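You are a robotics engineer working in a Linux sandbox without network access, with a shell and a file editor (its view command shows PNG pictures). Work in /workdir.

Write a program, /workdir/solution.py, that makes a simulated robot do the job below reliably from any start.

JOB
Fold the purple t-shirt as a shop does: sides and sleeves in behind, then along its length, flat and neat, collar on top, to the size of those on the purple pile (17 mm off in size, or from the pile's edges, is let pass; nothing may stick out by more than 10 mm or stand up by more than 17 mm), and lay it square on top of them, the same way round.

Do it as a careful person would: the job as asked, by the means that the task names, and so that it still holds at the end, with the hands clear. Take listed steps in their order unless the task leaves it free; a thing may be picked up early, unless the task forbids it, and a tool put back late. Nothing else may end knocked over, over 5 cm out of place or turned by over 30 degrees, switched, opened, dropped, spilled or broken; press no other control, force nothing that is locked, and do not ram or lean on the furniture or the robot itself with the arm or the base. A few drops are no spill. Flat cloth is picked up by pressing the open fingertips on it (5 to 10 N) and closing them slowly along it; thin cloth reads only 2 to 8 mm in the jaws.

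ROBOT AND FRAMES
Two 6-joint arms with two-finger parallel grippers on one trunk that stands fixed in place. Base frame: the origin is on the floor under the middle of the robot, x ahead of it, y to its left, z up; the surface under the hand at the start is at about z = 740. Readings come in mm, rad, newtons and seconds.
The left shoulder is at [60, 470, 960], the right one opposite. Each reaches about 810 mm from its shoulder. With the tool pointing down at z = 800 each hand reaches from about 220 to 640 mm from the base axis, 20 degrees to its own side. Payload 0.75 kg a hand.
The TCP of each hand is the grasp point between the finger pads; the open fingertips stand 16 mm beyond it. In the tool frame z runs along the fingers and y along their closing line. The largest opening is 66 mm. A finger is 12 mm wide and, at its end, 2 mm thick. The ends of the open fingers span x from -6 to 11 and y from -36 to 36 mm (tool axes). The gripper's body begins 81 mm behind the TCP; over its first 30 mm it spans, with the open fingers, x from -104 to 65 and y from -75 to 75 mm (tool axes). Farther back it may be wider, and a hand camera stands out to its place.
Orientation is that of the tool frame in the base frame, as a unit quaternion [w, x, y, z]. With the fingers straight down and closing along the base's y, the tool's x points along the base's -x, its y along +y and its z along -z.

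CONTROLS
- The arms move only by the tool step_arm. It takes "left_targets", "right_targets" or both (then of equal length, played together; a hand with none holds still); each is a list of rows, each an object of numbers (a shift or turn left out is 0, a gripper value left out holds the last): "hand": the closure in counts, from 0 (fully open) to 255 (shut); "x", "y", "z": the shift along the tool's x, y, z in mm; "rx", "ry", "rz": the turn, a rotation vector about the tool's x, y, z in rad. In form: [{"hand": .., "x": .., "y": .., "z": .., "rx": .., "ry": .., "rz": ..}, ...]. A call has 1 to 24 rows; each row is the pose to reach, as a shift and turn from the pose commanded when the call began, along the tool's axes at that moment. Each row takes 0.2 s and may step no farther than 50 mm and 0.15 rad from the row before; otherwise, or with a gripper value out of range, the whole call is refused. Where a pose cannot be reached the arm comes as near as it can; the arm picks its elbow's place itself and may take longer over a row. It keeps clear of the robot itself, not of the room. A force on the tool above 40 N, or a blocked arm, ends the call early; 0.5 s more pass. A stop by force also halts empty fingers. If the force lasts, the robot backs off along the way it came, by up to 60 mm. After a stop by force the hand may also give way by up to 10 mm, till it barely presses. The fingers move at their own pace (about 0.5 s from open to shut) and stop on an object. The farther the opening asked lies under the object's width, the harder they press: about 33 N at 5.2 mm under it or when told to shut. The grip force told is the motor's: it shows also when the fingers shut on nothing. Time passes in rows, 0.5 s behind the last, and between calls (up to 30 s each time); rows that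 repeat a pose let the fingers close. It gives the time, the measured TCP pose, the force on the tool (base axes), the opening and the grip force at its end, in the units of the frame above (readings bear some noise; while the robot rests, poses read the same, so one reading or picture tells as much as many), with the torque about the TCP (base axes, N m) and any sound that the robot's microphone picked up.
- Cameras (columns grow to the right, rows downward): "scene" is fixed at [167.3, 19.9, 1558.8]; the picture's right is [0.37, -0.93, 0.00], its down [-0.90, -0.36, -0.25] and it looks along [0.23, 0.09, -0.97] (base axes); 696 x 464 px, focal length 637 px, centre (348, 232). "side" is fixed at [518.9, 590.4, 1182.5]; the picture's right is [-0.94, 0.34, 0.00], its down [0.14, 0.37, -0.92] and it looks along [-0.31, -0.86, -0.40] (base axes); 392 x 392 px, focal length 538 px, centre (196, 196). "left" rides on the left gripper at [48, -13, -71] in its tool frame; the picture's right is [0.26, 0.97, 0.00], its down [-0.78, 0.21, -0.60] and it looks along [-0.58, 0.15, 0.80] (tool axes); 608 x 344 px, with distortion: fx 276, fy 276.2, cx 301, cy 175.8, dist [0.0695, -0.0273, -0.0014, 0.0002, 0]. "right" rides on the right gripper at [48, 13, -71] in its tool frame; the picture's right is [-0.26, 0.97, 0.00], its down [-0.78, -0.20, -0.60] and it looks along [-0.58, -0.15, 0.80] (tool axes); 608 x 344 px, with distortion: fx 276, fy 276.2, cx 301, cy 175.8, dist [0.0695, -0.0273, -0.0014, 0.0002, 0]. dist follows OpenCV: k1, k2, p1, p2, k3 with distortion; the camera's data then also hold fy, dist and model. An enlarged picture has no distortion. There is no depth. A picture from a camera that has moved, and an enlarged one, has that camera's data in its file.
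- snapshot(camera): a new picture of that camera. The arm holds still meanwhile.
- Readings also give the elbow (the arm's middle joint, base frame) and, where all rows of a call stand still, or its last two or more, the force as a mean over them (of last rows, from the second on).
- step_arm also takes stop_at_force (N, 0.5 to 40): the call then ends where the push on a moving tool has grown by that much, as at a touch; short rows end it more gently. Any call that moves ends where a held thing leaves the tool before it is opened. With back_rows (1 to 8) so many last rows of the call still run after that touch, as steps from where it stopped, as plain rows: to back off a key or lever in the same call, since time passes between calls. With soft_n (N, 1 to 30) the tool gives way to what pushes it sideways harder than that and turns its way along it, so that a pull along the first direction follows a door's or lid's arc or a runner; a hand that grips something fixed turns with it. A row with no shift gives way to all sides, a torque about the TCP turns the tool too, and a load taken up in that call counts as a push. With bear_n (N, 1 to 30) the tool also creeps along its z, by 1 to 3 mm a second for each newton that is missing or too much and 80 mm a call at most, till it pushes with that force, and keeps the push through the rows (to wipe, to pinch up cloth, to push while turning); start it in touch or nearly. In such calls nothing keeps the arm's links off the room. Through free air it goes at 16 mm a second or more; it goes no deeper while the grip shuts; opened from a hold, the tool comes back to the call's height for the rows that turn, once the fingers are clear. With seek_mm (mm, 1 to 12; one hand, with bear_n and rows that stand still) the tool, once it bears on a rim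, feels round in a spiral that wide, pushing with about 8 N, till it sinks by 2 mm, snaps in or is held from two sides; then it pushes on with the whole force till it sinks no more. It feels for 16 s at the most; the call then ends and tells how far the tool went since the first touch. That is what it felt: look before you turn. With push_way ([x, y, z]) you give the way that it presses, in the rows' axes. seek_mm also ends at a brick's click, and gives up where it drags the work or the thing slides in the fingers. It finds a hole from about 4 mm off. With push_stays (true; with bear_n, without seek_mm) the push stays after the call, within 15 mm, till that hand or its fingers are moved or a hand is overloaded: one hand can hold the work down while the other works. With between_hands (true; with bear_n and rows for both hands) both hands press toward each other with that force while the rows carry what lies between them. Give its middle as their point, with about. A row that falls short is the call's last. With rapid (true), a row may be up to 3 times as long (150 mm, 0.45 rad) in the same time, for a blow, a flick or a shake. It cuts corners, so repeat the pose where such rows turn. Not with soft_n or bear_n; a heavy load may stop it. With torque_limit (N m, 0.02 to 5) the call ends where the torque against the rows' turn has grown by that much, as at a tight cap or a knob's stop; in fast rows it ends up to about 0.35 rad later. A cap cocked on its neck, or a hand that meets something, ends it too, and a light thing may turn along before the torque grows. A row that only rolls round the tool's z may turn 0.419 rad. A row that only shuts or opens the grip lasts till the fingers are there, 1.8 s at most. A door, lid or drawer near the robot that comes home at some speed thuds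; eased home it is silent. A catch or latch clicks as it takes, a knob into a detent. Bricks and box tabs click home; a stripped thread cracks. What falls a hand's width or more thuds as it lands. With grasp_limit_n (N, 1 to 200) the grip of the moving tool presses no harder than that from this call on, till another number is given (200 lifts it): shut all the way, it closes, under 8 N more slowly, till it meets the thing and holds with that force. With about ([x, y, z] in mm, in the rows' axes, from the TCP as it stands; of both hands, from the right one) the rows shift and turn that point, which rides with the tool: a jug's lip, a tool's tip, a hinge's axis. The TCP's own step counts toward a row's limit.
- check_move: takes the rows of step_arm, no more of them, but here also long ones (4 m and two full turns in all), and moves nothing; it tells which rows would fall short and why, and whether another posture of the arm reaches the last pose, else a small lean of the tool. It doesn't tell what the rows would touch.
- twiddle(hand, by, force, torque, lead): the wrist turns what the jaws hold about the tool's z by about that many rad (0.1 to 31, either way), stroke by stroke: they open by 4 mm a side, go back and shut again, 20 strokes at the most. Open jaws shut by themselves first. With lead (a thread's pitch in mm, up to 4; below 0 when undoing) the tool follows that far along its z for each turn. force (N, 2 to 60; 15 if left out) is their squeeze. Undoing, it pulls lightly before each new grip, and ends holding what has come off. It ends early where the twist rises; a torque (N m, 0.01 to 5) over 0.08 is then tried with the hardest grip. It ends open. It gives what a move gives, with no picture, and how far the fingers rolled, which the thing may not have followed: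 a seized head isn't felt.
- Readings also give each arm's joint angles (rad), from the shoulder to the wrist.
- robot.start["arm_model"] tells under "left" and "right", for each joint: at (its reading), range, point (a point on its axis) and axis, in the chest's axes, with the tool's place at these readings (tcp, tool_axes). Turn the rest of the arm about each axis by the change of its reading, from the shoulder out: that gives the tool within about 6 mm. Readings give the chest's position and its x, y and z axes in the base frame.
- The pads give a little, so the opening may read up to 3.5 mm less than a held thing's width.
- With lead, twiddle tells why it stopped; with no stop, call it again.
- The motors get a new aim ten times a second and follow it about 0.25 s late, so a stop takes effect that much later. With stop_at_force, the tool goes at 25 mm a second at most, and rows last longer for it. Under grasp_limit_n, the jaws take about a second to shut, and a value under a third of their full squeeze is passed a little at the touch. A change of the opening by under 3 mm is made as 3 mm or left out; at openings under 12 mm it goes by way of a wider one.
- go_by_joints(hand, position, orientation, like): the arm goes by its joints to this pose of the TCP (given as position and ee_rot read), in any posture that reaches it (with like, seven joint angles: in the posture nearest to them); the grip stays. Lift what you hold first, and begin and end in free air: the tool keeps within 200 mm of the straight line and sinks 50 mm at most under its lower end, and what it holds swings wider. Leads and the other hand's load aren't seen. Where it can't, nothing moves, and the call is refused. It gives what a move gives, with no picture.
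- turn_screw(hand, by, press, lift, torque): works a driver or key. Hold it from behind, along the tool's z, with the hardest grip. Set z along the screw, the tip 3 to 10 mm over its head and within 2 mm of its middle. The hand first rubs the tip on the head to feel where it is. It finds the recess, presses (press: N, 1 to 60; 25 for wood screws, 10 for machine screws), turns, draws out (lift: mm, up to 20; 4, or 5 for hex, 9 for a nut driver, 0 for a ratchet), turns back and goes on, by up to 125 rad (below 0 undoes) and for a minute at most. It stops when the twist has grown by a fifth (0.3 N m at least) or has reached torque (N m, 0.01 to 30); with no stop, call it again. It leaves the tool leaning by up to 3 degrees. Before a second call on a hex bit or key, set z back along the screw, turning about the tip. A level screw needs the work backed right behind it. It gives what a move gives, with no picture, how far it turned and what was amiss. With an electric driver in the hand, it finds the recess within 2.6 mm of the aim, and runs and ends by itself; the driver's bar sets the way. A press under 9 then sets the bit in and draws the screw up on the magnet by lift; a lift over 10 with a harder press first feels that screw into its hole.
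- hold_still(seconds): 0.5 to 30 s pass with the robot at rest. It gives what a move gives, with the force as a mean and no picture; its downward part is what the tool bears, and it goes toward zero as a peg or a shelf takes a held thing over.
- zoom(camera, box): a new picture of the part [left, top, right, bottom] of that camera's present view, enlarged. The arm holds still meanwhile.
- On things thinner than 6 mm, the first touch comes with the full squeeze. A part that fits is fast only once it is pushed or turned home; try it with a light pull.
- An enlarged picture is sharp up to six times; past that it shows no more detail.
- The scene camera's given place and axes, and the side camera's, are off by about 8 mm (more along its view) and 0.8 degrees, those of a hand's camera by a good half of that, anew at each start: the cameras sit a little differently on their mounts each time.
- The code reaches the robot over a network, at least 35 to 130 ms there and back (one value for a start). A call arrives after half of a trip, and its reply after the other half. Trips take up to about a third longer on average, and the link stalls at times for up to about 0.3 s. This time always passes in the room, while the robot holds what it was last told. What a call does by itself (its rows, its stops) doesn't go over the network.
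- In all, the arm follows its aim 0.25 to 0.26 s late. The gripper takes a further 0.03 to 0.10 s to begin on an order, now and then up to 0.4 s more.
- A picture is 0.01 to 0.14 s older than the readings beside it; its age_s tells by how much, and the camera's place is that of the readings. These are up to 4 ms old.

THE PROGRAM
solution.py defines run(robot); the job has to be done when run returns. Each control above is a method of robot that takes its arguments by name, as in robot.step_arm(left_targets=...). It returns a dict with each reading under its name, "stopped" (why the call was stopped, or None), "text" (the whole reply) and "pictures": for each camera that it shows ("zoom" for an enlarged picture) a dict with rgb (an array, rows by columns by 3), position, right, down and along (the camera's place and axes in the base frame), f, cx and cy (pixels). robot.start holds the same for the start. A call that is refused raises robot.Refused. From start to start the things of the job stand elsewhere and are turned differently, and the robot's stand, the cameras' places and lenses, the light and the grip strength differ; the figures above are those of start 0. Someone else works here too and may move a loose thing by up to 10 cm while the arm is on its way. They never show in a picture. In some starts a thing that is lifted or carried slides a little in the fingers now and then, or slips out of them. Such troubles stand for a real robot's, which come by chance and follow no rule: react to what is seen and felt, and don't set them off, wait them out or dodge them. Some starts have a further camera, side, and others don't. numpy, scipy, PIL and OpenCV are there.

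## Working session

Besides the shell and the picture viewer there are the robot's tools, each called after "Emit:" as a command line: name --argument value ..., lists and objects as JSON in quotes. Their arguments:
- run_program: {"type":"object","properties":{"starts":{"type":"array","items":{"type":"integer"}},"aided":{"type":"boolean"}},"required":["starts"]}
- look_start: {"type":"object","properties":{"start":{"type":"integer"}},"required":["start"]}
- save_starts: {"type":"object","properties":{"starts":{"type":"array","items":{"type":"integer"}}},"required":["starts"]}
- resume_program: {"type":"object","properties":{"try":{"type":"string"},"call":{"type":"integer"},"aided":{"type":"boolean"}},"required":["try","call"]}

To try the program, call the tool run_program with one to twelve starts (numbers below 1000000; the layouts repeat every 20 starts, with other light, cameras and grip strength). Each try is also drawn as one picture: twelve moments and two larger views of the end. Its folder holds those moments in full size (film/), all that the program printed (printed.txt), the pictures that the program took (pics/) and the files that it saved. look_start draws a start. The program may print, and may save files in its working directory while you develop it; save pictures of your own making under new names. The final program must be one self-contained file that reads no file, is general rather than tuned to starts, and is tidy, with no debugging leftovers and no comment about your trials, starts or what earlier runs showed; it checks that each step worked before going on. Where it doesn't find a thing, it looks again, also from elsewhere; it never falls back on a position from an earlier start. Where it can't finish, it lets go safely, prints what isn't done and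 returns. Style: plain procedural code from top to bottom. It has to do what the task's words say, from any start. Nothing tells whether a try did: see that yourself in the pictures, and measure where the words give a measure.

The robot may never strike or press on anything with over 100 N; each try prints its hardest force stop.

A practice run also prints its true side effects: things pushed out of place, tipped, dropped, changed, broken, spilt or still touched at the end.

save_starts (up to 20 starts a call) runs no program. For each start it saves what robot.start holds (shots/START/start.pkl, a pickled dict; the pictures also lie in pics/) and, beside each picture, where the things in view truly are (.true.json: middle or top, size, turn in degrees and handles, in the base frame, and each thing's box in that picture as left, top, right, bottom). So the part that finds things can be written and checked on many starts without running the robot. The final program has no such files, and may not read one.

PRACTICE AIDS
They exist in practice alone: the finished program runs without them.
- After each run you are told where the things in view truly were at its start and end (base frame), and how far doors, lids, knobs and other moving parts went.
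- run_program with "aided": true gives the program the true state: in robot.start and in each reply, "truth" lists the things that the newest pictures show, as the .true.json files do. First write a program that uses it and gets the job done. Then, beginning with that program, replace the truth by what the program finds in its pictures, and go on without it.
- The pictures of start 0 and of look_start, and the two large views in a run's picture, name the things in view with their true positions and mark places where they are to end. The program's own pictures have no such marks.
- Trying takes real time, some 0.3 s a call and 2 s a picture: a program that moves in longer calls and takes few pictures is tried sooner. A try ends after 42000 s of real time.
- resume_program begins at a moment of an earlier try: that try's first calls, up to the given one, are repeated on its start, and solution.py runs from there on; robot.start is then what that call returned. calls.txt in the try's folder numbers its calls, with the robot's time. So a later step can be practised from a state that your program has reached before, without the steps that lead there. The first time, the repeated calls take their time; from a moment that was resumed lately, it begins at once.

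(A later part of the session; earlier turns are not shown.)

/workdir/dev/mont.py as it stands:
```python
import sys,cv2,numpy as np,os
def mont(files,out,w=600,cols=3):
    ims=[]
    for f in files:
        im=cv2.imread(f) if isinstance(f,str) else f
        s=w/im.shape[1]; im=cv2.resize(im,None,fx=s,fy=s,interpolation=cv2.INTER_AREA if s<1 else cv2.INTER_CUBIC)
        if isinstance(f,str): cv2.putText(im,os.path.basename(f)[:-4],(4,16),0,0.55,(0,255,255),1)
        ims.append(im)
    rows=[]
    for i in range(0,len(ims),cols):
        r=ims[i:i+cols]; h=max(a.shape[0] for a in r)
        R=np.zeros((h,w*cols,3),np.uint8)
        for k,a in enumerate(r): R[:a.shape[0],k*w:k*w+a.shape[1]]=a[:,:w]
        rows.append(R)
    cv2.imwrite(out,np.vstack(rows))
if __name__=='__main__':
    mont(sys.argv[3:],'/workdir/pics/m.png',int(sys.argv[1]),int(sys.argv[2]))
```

View /workdir/start0/pics/000_scene.png

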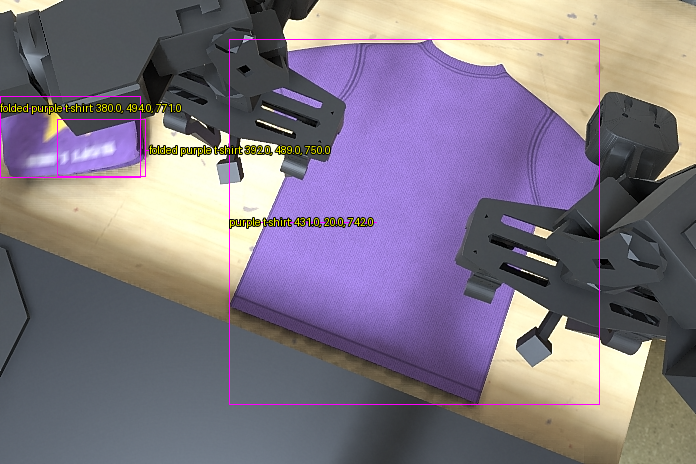

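```bash
cd /workdir && cat start0/pics/000_scene.json | head -50; ls start0/pics shots/0 shots/0/pics; cat shots/0/pics/*scene*.true.json | head -120; cat dev/v.py dev/v2.py dev/look.py
```

```text
{"position": [167.3, 19.9, 1558.8], "right": [0.3677, -0.9299, 0.0], "down": [-0.9007, -0.3562, -0.2487], "along": [0.2313, 0.0915, -0.9686], "f": 637.4, "cx": 348.0, "cy": 232.0, "age_s": 0.023}shots/0:
pics
start.pkl

shots/0/pics:
000_left.json
000_left.png
000_left.true.json
000_right.json
000_right.png
000_right.true.json
000_scene.json
000_scene.png
000_scene.true.json
000_side.json
000_side.png
000_side.true.json

start0/pics:
000_left.json
000_left.png
000_right.json
000_right.png
000_scene.json
000_scene.png
000_side.json
000_side.png
{"time_s": 0.0, "things": [{"name": "purple t-shirt", "centre": [431.0, 20.0, 742.0], "corners": [[546.0, 272.0, 743.0], [200.0, 186.0, 742.0], [200.0, -147.0, 742.0], [546.0, -232.0, 743.0]], "top_z": 748.0, "own_corners": [[200.0, -147.0, 742.0], [200.0, 186.0, 742.0], [546.0, 272.0, 743.0], [546.0, -232.0, 743.0]], "lies_open": 1.0, "neck": [634.0, 20.0, 742.0], "box": [229, 39, 599, 404]}, {"name": "folded purple t-shirt", "centre": [380.0, 494.0, 771.0], "size": [189.0, 229.0, 21.0], "yaw": -59.0, "tilt": 0, "foot_top_z": [761.0, 782.0], "box": [0, 96, 140, 177]}, {"name": "folded purple t-shirt", "centre": [392.0, 489.0, 750.0], "size": [189.0, 229.0, 21.0], "yaw": -62.0, "tilt": 0, "foot_top_z": [738.0, 762.0], "box": [57, 119, 145, 176]}]}from look import *
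import sys
L=load(int(sys.argv[1]),int(sys.argv[2])); ims=[]
tags=sys.argv[3].split(',')
for tag in tags:
    for cam in ('scene','side','left'):
        P=pics(L,tag,cam)
        if not P: ims.append(np.zeros((240,360,3),np.uint8)); continue
        a=bright(bgr(P[-1]))
        if cam=='side': a=a[60:330]
        if cam=='left': a=a[:,50:560]
        ims.append(lab(cv2.resize(a,(390,262)),tag))
n=len(tags); ims=[ims[3*i+c] for k in range(0,n,4) for c in range(3) for i in range(k,min(n,k+4))]
mont(ims,'../pics/m.png',390,4)
from look import *
import sys
run=int(sys.argv[1]); S=[int(s) for s in sys.argv[2].split(',')]; tags=sys.argv[3].split(',')
box=[float(v) for v in sys.argv[4].split(',')] if len(sys.argv)>4 else (210,720,-190,190)
ims=[]
Ls={s:load(run,s) for s in S}
w=min(390,1560//len(S)); sc=w/(box[3]-box[2])
for tag in tags:
    i=-1
    if ':' in tag: tag,i=tag.split(':'); i=int(i)
    for s in S:
        P=pics(Ls[s],tag,'scene')
        im=bright(top(P[i],*box,sc,752)) if len(P)>max(i,0) else np.zeros((100,w,3),np.uint8)
        for k in range(int(box[2])//50*50,int(box[3]),50): cv2.line(im,(int((box[3]-k)*sc),im.shape[0]-8),(int((box[3]-k)*sc),im.shape[0]),(0,0,255),1)
        for k in range(int(box[0])//50*50,int(box[1]),50): cv2.line(im,(0,int((box[1]-k)*sc)),(8,int((box[1]-k)*sc)),(0,0,255),1)
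        ims.append(lab(im,f'{s} {tag}'))
mont(ims,'../pics/m.png',w,len(S))
from vis0 import *
from mont import mont
import sys,glob,os
def top(pic,x0=170,x1=690,y0=-280,y1=320,s=0.75,z=745,C=None,R=None):
    xs=np.arange(x1,x0,-1/s); ys=np.arange(y1,y0,-1/s)
    Y,X=np.meshgrid(ys,xs); P=np.c_[X.ravel(),Y.ravel(),np.full(X.size,z)]
    C=np.array(pic.get('place',pic['position'])) if C is None else C; R=axes(pic) if R is None else R
    c=(P-C)@R; n=c[:,:2]/np.maximum(c[:,2:],1); r2=(n*n).sum(1,keepdims=True); d=D(pic)
    n=n*(1+d[0]*np.minimum(r2,2)+d[1]*np.minimum(r2,2)**2)
    uv=(n*pic['f']+[pic['cx'],pic['cy']]).reshape(*X.shape,2).astype(np.float32)
    return np.ascontiguousarray(cv2.remap(pic['rgb'],uv[...,0],uv[...,1],cv2.INTER_CUBIC)[:,:,::-1])
def load(run,s): return pickle.load(open(glob.glob(f'/workdir/runs/{run:03d}_*{s}/log.pkl' if isinstance(s,str) else f'/workdir/runs/{run:03d}_start{s}/log.pkl')[0],'rb'))
def pics(L,tag,cam): return [r['pictures'][cam] for t,r,c in L if t==tag and cam in r.get('pictures',{})]
def lab(im,t):
    im=np.ascontiguousarray(im); cv2.putText(im,str(t),(4,18),0,0.6,(0,255,255),2); return im
def bgr(p): return np.ascontiguousarray(p['rgb'][:,:,::-1])
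def bright(im): return np.clip(im*(215/np.percentile(im.max(2),90)),0,255).astype(np.uint8)
def fix(p):
    p=dict(p)
    if 'axes' not in p: p.update(axes=axes0(p),place=np.array(p['position'],float))
    return p
```

```bash
cd /workdir/dev && python3 v2.py 17 0,1,3,5,6 side:1 200,720,-150,150 && cp ../pics/m.png ../pics/m1.png && python3 v2.py 17 7,9,10,16 side:1 200,720,-150,150 && python3 -c "
import cv2,numpy as np
a=cv2.imread('../pics/m1.png');b=cv2.imread('../pics/m.png');b=cv2.resize(b,(int(b.shape[1]*a.shape[0]/b.shape[0]),a.shape[0]))
b=np.pad(b,((0,0),(0,a.shape[1]-b.shape[1]),(0,0)));cv2.imwrite('../pics/m.png',np.vstack([a,b]))"; grep -h "#side" ../runs/017_start*/out.txt | awk 'NR%2==0' | cut -c1-200; cat dry2.py
```

```text
#side own [[245.0, -30.0], [248.0, 16.0], [588.0, -16.0], [575.0, 63.0]] neck [663.0, 18.0, 742.0] top 775.0 c [464.0, 8.0, 747.0]
#side own [[241.0, -28.0], [246.0, 24.0], [582.0, -34.0], [578.0, 50.0]] neck [665.0, 15.0, 742.0] top 766.0 c [466.0, 10.0, 747.0]
#side own [[232.0, -32.0], [246.0, 25.0], [572.0, -36.0], [560.0, 51.0]] neck [658.0, 15.0, 742.0] top 767.0 c [458.0, 12.0, 747.0]
#side own [[233.0, -28.0], [249.0, 17.0], [575.0, -35.0], [569.0, 54.0]] neck [658.0, 8.0, 742.0] top 768.0 c [459.0, 7.0, 747.0]
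#side own [[236.0, -37.0], [242.0, 23.0], [579.0, -44.0], [561.0, 59.0]] neck [660.0, 12.0, 742.0] top 766.0 c [460.0, 8.0, 746.0]
#side own [[246.0, -22.0], [241.0, 41.0], [576.0, -25.0], [564.0, 58.0]] neck [661.0, 10.0, 742.0] top 764.0 c [461.0, 14.0, 747.0]
#side own [[250.0, -29.0], [253.0, 35.0], [586.0, -12.0], [574.0, 63.0]] neck [666.0, 16.0, 742.0] top 773.0 c [466.0, 11.0, 747.0]
#side own [[242.0, -36.0], [243.0, 31.0], [578.0, -45.0], [571.0, 58.0]] neck [662.0, 13.0, 742.0] top 764.0 c [462.0, 7.0, 746.0]
#side own [[238.0, -27.0], [249.0, 27.0], [581.0, -17.0], [566.0, 59.0]] neck [660.0, 15.0, 742.0] top 763.0 c [460.0, 14.0, 746.0]
import sys,os,numpy as np
from dry import Fake
os.makedirs('/tmp/dry',exist_ok=True); os.chdir('/tmp/dry')
for n in sys.argv[1:]:
    g={}; exec(compile(open('/workdir/solution.py').read(),'sol','exec'),g); g['DRY']=True
    f=Fake(int(n))
    def loc(robot,creases,guess=None,part=None): return (np.array([200,19.7,0.]) if guess is None else np.array(guess,float)),None
    g['locate_shirt']=loc; g['corner_near']=lambda pic,e,*a,**k:e; g['fit_shape']=lambda p,poly,fr,*a,**k:np.array(fr,float)
    g['side_line']=lambda *a,**k:np.array([4/431,90.5]); g['calibrate_mount']=lambda *a:None
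    g['calibrate_scene']=lambda p,f:(g['SCENE'].update(place=p['place'],axes=p['axes']),f)[1]
    def edges(pic,z=0,sh=0):
        fr=sys._getframe(1); L=fr.f_locals
        if fr.f_code.co_name=='scoop': return g['to_base'](L['edge_frame'],np.c_[np.zeros(60),np.linspace(-44,44,60)])
        return np.c_[np.full(60,236+218.),np.linspace(-20,90,60)]
    g['edge_points']=edges; g['end_of']=lambda p,f,span,*a:{-40:-8,410:436}.get(span[0],228)
    print('start',n); g['run'](f); print(' time',round(f.t),'calls',f.calls)
```

View /workdir/pics/m.png

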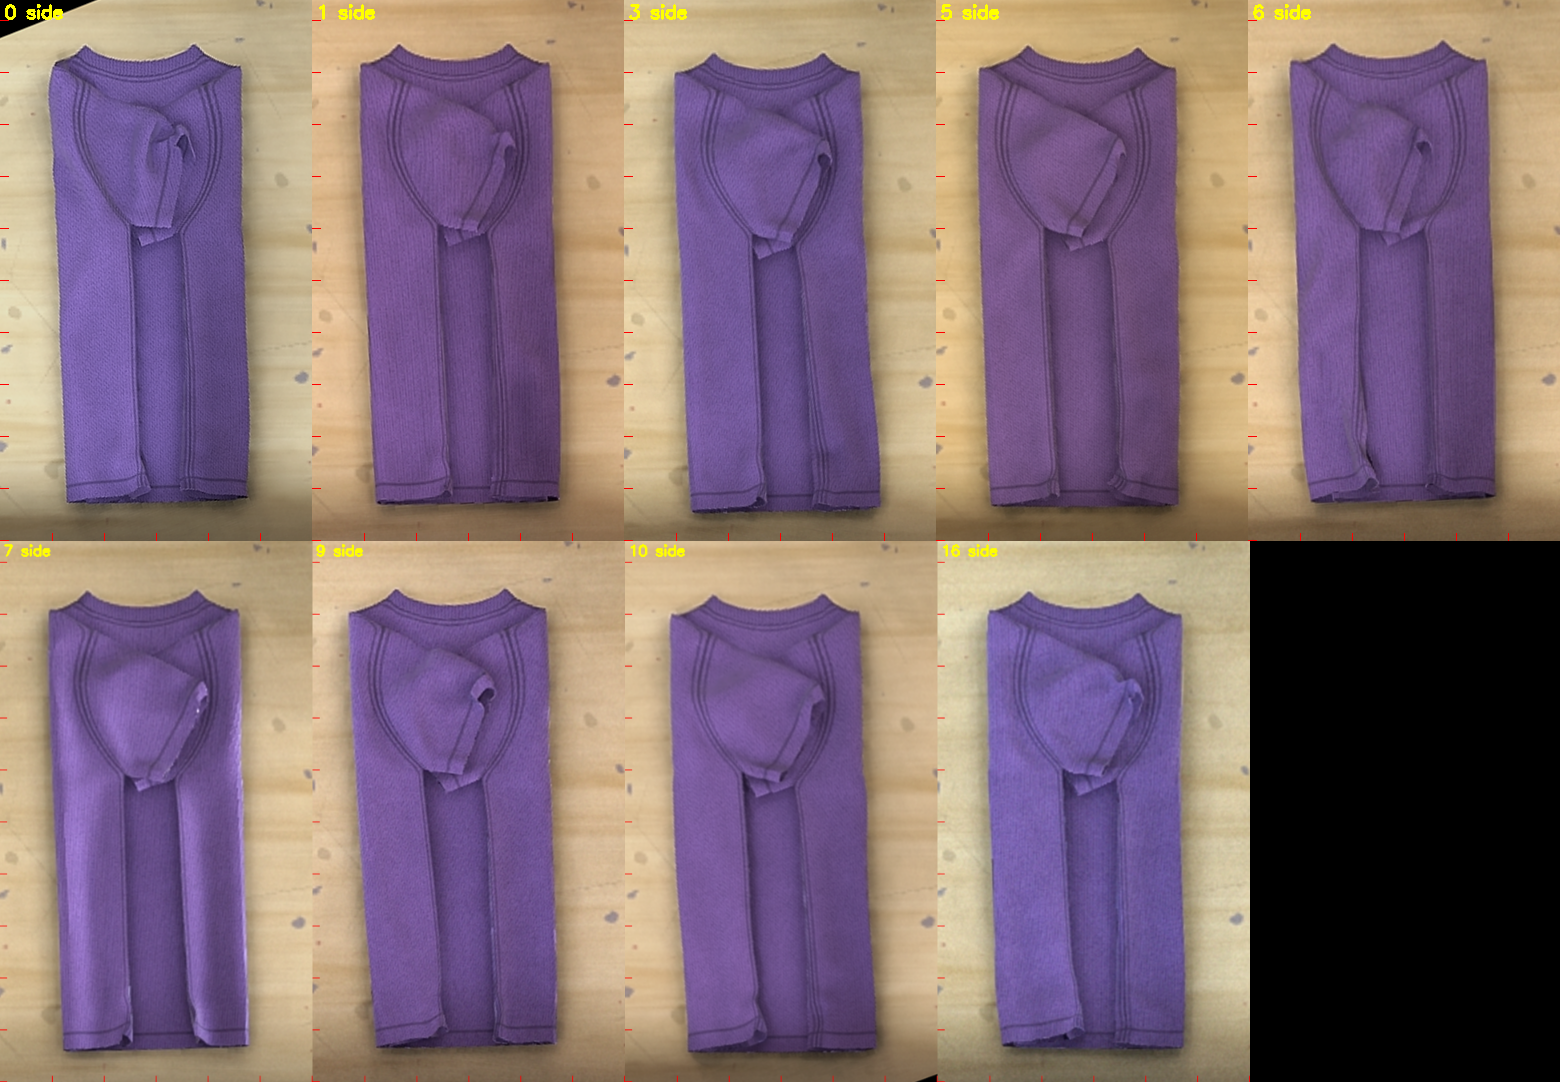

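```bash
cd /workdir/dev && cp p5_len.py old_p5_scoop.py && cat dry.py && cat lib5.py | head -70 && grep -n "scoop" ../runs/011_start1/out.txt | head -20; tail -30 ../runs/011_start1/out.txt | cut -c1-220
```

```text
import sys,pickle,numpy as np,os,copy
from scipy.spatial.transform import Rotation as Rot
from scipy.optimize import least_squares
class Fake:
    class Refused(Exception): pass
    def __init__(s,n):
        s.start=pickle.load(open(f'/workdir/shots/{n}/start.pkl','rb')); s.t=0; s.calls=0
        import json,glob
        s.start['truth']=json.load(open(glob.glob(f'/workdir/shots/{n}/pics/*scene*.true.json')[0]))['things']
        s.q={h:np.array(s.start[h+'_joint angles']) for h in ('left','right')}
        s.P={h:(np.array(s.start[h+'_position']),Rot.from_quat(np.roll(s.start[h+'_ee_rot'],-1)).as_matrix()) for h in s.q}
        s.g={h:0 for h in s.q}; s.dry=True
    def fk(s,h,q):
        m=s.start['arm_model'][h]; p=np.array(m['tcp'],float); R=np.array(m['tool_axes']).T
        for j in range(6,-1,-1):
            if j==2: continue
            a=np.array(m['axis'][j]); Q=Rot.from_rotvec(a/np.linalg.norm(a)*(q[j]-m['at'][j])).as_matrix(); c=np.array(m['point'][j])
            p=c+Q@(p-c); R=Q@R
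        return p+[0,0,960],R
    def ik(s,h,p,R):
        lim=np.array(s.start['arm_model'][h]['range']); lim[2]=[-1e-3,1e-3]
        def f(q):
            a,B=s.fk(h,q); return np.r_[a-p,200*Rot.from_matrix(B@R.T).as_rotvec(),0.3*(q-s.q[h])]
        r=least_squares(f,np.clip(s.q[h],lim[:,0]+1e-6,lim[:,1]-1e-6),bounds=lim.T,xtol=1e-5,ftol=1e-5)
        s.q[h]=r.x; return np.linalg.norm(r.fun[:6]),np.delete(np.minimum(r.x-lim[:,0],lim[:,1]-r.x),2).min()
    def read(s):
        r={'time':s.t,'stopped':None,'text':'','truth':s.start['truth']}
        for h,(p,R) in s.P.items():
            p=p.copy(); p[2]=max(p[2],741-16*R[2,2])
            r.update({h+'_position':list(p),h+'_ee_rot':list(np.roll(Rot.from_matrix(R).as_quat(),1)),h+'_ft_force':[0,0,10 if p[2]<760 else 0],h+'_finger_gap':max(2.5,66*(1-s.g[h]/255)),h+'_gripper_force':20,h+'_joint angles':list(s.q[h])})
        return r
    def step_arm(s,left_targets=None,right_targets=None,**k):
        if k.get('stop_at_force')==8:
            h='left' if left_targets else 'right'; s.P[h]=(s.P[h][0]-[0,0,17],s.P[h][1]); return {**s.read(),'stopped':'as was asked'}
        s.calls+=1; import traceback; who='>'.join(f.name for f in traceback.extract_stack()[2:-3])
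        for h,rows in (('left',left_targets),('right',right_targets)):
            if not rows: continue
            p0,R0=s.P[h]; worst=[0,9,0,9,999]; pp,Rp=p0,R0
            for w in rows:
                p=p0+R0@[w['x'],w['y'],w['z']]; R=R0@Rot.from_rotvec([w['rx'],w['ry'],w['rz']]).as_matrix(); s.g[h]=w['hand']
                if np.linalg.norm(p-pp)>50 or Rot.from_matrix(Rp.T@R).magnitude()>0.15: print('  ROW TOO LONG',who,h)
                pp,Rp=p,R
                e,m=s.ik(h,p,R); d=np.linalg.norm(p-200*R[:,2]-[60,470 if h=='left' else -470,960])
                pz=p.copy(); pz[2]=max(p[2],741-16*R[2,2])
                B=pz+np.array([[60,(-3 if h=="left" else 3),-65],[60,(-23 if h=="left" else 23),-65],[22,75,-81],[22,-75,-81],[-22,75,-81],[-22,-75,-81],[-104,22,-95],[-104,-22,-95]])@R.T
                slab=np.maximum(B[:,0]-180,B[:,2]-833).min()
                worst=[max(worst[0],e),min(worst[1],m),max(worst[2],d),min(worst[3],abs(s.q[h][5])),min(worst[4],slab,B[:,2].min()-742)]
            s.P[h]=(p,R)
            if worst[0]>3 or worst[1]<0.04 or worst[2]>582 or worst[3]<0.25 or worst[4]<float(os.environ.get('CL',-3)): print(f'  call {s.calls} {who} {h} to {np.round(p+16*R[:,2])} err {worst[0]:.0f} jmargin {worst[1]:.2f} wrist {worst[2]:.0f} q6 {worst[3]:.2f} clear {worst[4]:.0f}')
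        s.t+=0.5+0.2*len(left_targets or right_targets); return s.read()
    def snapshot(s,camera): return {'pictures':{camera:s.start['pictures'].get(camera,s.start['pictures']['scene'])},'truth':s.start['truth']}
    def hold_still(s,**k): return s.read()
    def check_move(s,**k): return {'text':'dry'}
if __name__=='__main__':
    os.makedirs('/tmp/dry',exist_ok=True); os.chdir('/tmp/dry')
    for n in sys.argv[1:]:
        g={}; exec(compile(open('/workdir/solution.py').read(),'sol','exec'),g); g['DRY']=int(os.environ.get('DRY',1))
        f=Fake(int(n)); print('start',n); g['run'](f); print(' time',round(f.t),'calls',f.calls)
def thing(name,top=True):
    return max([t for t in LAST['truth'] if t['name']==name],key=lambda t:t['centre'][2])
def resume_init(robot,mount):
    LAST.update(robot.start)
    for h in HANDS:
        CMD[h]=[np.array(HOME[h][0],float),HOME[h][1],counts(30)]
    r=robot.hold_still(seconds=0.5); note(r)
    for h in HANDS:
        if DRY: CMD[h][:2]=pose(r,h)
        pic=snap(robot,h,'init'); MOUNT[h]=(np.array(mount[h]),pose(r,h)[1].T@axes(pic))
def fix(robot,goals,tag='fix',zw=0,tol=2.5):
    e={h:(np.array(p,float)-tippos(h))*[1,1,zw] for h,p in goals.items()}
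    if max(np.linalg.norm(v) for v in e.values())>tol and not LAST['stopped']:
        go(robot,{h:(CMD[h][0]+np.clip(v,-20,20),) for h,v in e.items()},step=15,tag=tag)
    show(tag,goals)
def side5(robot,sg,idx,dh=25,azh=122,d=16,yc=45,hh=0.75,half=(91,91),keep=0.5,z1=(752,754),out=14):
    own,cross=HANDS if sg>0 else HANDS[::-1]; M=np.array([1,sg])
    W,ang=frame2(idx); dl=np.array([234,85*sg])-W(200,166.5*sg)
    if sg*dl[1]<-8 or dl[0]>8:
        u=dl/np.linalg.norm(dl); first=len(idx)==5
        slide(robot,cross,W(435,0)+u*(135 if first else 55),dl); home(robot); shots(robot,'slid'); W,ang=frame2(idx)
    a=sg*ang; oc=shirt()['own_corners']
    hem=dict(E=W(200,166.5*sg),az=sg*(azh+a),caz=sg*(135+a),d=dh,w=dh+10,R=mir(ori(azh+a),sg),h=0.85,keep=keep,z1=z1[0])
    if not DRY: hem['E']=np.array(oc[1 if sg>0 else 0][:2])
    az=75
    sl=dict(E=W(546,252*sg),caz=sg*(75+a),az=sg*(az+a),d=d,w=d+10,h=hh,z1=z1[1],keep=keep)
    if not DRY: sl['E']=np.array(oc[2 if sg>0 else 3][:2])
    sl['R']=mir(lean('left',[*(sl['E']*M),730],az+a,az+a-90),sg)
    sp={cross:hem,own:sl}; pinch3(robot,sp,'limit')
    mh=np.array([200,166.5])-unit(azh)*(dh-2); ms=np.array([546,252.])-unit(az)*(d-2); o=np.array([34.,yc])
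    for h,s,m,hf in ((cross,hem,mh,half[0]),(own,sl,ms,half[1])):
        s['q0']=(o+m)*M+s['off']*0.7; s['p1']=(o+[m[0],2*hf-m[1]])*M+s['off']*0.7; s['dir']=np.array([0,-sg]); s['out']=out
    hem['Rq']=mir(lean('right',[*(hem['q0']*M),750],92,86),sg); sl['Rq']=mir(lean('left',[*(sl['q0']*M),750],az,az-90),sg)
    hem['R1']=mir(lean('right',[*(hem['p1']*M),750],82,88,t0=25),sg); sl['R1']=mir(lean('left',[*(sl['p1']*M),754],85,-32,t0=15),sg)
    go(robot,{h:T([*s['p0'],750],s['R']) for h,s in sp.items()},{h:T([*s['q0'],750],s['Rq']) for h,s in sp.items()},step=28); show('dragged')
    fix(robot,{h:[*s['q0'],750] for h,s in sp.items()}); shots(robot,'dragged')
    for s in sp.values(): s['p0']=s['q0']; s['R']=s['Rq']
    EXP['o']=o*M; fold(robot,sp); fix(robot,{h:[*s['p1'],750] for h,s in sp.items()}); shots(robot,'fixed')
    let_go(robot,sp); home(robot); shots(robot,'side%d'%sg)
def strip_slide(robot,x=255):
    if DRY: neck=EXP['o']+[634,0]
    else: neck=np.array(shirt()['neck'][:2])
    dl=np.array([x+434,0])-neck; u=dl/np.linalg.norm(dl)
    slide(robot,'right',neck-[200,0]+u*60,dl); home(robot); shots(robot,'strip')
def Tf(pt,R,w,sg=1): return T(np.array(pt,float)-sg*R[:,1]*(w/2+1),R,counts(w))
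ALL=('scene','side','left')
def scoop(robot,E,v,depth=32,tilt=58,w=56,pin=None):
    az=np.degrees(np.arctan2(v[1],v[0])); R=ori(az,tilt,az+180)
    if pin is not None:
        go(robot,{'right':T([*pin,830],lean('right',[*pin,740],az+80-180*(az>100)),counts(40))},{'right':T([*pin,785],lean('right',[*pin,740],az+80-180*(az>100)))})
        go(robot,{'right':(CMD['right'][0]-[0,0,42],),'n':3}); show('pinned',['right'])
    a=E+v*22
    go(robot,{'left':Tf([*a,830],R,w)},{'left':Tf([*a,765],R,w)}); shots(robot,'hover',ALL)
    go(robot,{'left':Tf([*a,741-7/stiff('left',a)],R,w),'n':3}); show('down',['left']); shots(robot,'down',ALL)
    go(robot,{'left':(CMD['left'][0]-np.r_[v*(22+depth+8),0],)},step=12); show('under',['left']); shots(robot,'under',ALL)
    CMD['left'][2]=255
    go(robot,{'left':(CMD['left'][0]+R[:,1]*(w/2-4)*0.45+[0,0,7/stiff('left',a)],),'n':4},{'n':2},grasp_limit_n=30); show('closed',['left']); shots(robot,'closed',ALL)
    if pin is not None: lift(robot,['right'],90); home(robot,['right'])
def turn_over(robot,az0,Pc,psi,L=168,drag=25,tilt=62):
    v=unit(psi+90); az=psi+90; p=tippos('left')
    go(robot,{'left':T([*(p[:2]+[-30,30]),742+L*0.75],ori(az0,35,az0+195))},step=30); shots(robot,'up1',ALL)
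    go(robot,{'left':T([*(p[:2]+[-80,150]),800+L+15],ori(az0,12,az0+200))},step=30); show('up',['left']); shots(robot,'up2',ALL)
    far=Pc+v*(94.5+drag)
    go(robot,{'left':T([*far,800+L+15],ori(az))},step=35); show('over',['left']); shots(robot,'over',ALL)
    ways=[]
    for k in range(0,9):
        a=np.pi/2*k/8; ways.append({'left':T([*(far-v*L*np.sin(a)**1.35),800+(L-18)*np.cos(a)**1.35],ori(az,tilt*min(1,k/7),az))})
    go(robot,*ways[:5],step=28); shots(robot,'laymid',ALL)
    end=Pc+v*(94.5-L); R=ori(az,tilt,az)
    go(robot,*ways[5:],{'left':T([*end,798],R)},step=25); fix(robot,{'left':[*end,796]},zw=1); shots(robot,'laid',ALL)
pinned         t=98.7 r p=[526.9  -4.8 767.4] err=[ 1.9  0.2 10. ] rot=[-0.2 -0.3 -0.2] F=[-12.3, -13.2, 8.9] gap=39.5 gf=0.0 stop=None
hover {'own_corners': [[645.0, -87.0, 749.0], [632.0, 62.0, 744.0], [539.0, -46.0, 756.0], [520.0, 27.0, 749.0]], 'neck': [621.0, 3.0, 742.0], 'top_z': 777.0}
down           t=102.8 l p=[529.1 105.8 775.6] err=[-0.9 -2.4 10.2] rot=[-1.  1. -0.] F=[-16.5, 9.6, 13.9] gap=54.6 gf=0.0 stop=None
down {'own_corners': [[645.0, -87.0, 749.0], [632.0, 62.0, 744.0], [539.0, -46.0, 756.0], [520.0, 27.0, 749.0]], 'neck': [621.0, 3.0, 742.0], 'top_z': 777.0}
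under          t=104.8 l p=[548.7  64.5 775.7] err=[18.7 18.3 10.3] rot=[-1.   0.   2.2] F=[-10.1, 11.9, 9.8] gap=55.4 gf=0.1 stop=None
under {'own_corners': [[644.0, -87.0, 749.0], [631.0, 61.0, 744.0], [539.0, -46.0, 756.0], [520.0, 26.0, 749.0]], 'neck': [621.0, 2.0, 742.0], 'top_z': 779.0}
closed         t=106.7 l p=[532.1  47.9 770.9] err=[ 2.1 -4.   6. ] rot=[-0.9  0.2  0.1] F=[3.0, -2.5, 1.5] gap=8.3 gf=16.4 stop=None
closed {'own_corners': [[645.0, -86.0, 748.0], [609.0, 58.0, 744.0], [539.0, -46.0, 757.0], [518.0, 26.0, 749.0]], 'neck': [615.0, 4.0, 742.0], 'top_z': 793.0}
up1 {'own_corners': [[634.0, -13.0, 742.0], [560.0, 108.0, 833.0], [518.0, 15.0, 771.0], [488.0, 51.0, 831.0]], 'neck': [569.0, 70.0, 798.0], 'top_z': 903.0}
up             t=114.6 l p=[447.8 187.1 988.9] err=[-2.5 -0.5 -9.8] rot=[-0.3  1.7 -0.2] F=[2.3, -1.4, -6.3] gap=7.8 gf=15.1 stop=None
up2 {'own_corners': [[547.0, 185.0, 783.0], [513.0, 231.0, 950.0], [456.0, 181.0, 871.0], [417.0, 147.0, 758.0]], 'neck': [518.0, 207.0, 914.0], 'top_z': 1028.0}
over           t=117.8 l p=[443.9 604.5 992.5] err=[-0.9 -2.9 -6.5] rot=[-1.8  0.4  0.1] F=[-10.4, -3.8, -3.6] gap=7.5 gf=14.9 stop=None
over {'own_corners': [[533.0, 578.0, 783.0], [504.0, 647.0, 951.0], [447.0, 585.0, 876.0], [472.0, 457.0, 787.0]], 'neck': [501.0, 642.0, 914.0], 'top_z': 1033.0}
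laymid {'own_corners': [[534.0, 575.0, 783.0], [532.0, 495.0, 870.0], [449.0, 569.0, 824.0], [472.0, 457.0, 787.0]], 'neck': [522.0, 520.0, 838.0], 'top_z': 941.0}
fix            t=123.9 l p=[452.  398.6 805.2] err=[-0.2 -3.6  2.2] rot=[-1.2  0.6 -0.2] F=[-3.3, 1.2, 4.6] gap=7.3 gf=13.8 stop=None
laid {'own_corners': [[535.0, 573.0, 783.0], [547.0, 406.0, 788.0], [452.0, 508.0, 805.0], [473.0, 456.0, 782.0]], 'neck': [531.0, 465.0, 789.0], 'top_z': 836.0}
open {'own_corners': [[536.0, 573.0, 783.0], [548.0, 402.0, 788.0], [452.0, 509.0, 804.0], [473.0, 457.0, 782.0]], 'neck': [531.0, 465.0, 789.0], 'top_z': 827.0}
out {'own_corners': [[536.0, 573.0, 783.0], [549.0, 399.0, 789.0], [453.0, 509.0, 804.0], [473.0, 457.0, 783.0]], 'neck': [532.0, 464.0, 789.0], 'top_z': 827.0}
look {'own_corners': [[536.0, 573.0, 783.0], [549.0, 399.0, 789.0], [453.0, 509.0, 804.0], [473.0, 457.0, 783.0]], 'neck': [532.0, 464.0, 789.0], 'top_z': 827.0}
final {'own_corners': [[536.0, 573.0, 783.0], [549.0, 399.0, 789.0], [453.0, 509.0, 804.0], [473.0, 457.0, 783.0]], 'neck': [532.0, 464.0, 789.0], 'top_z': 827.0}
```

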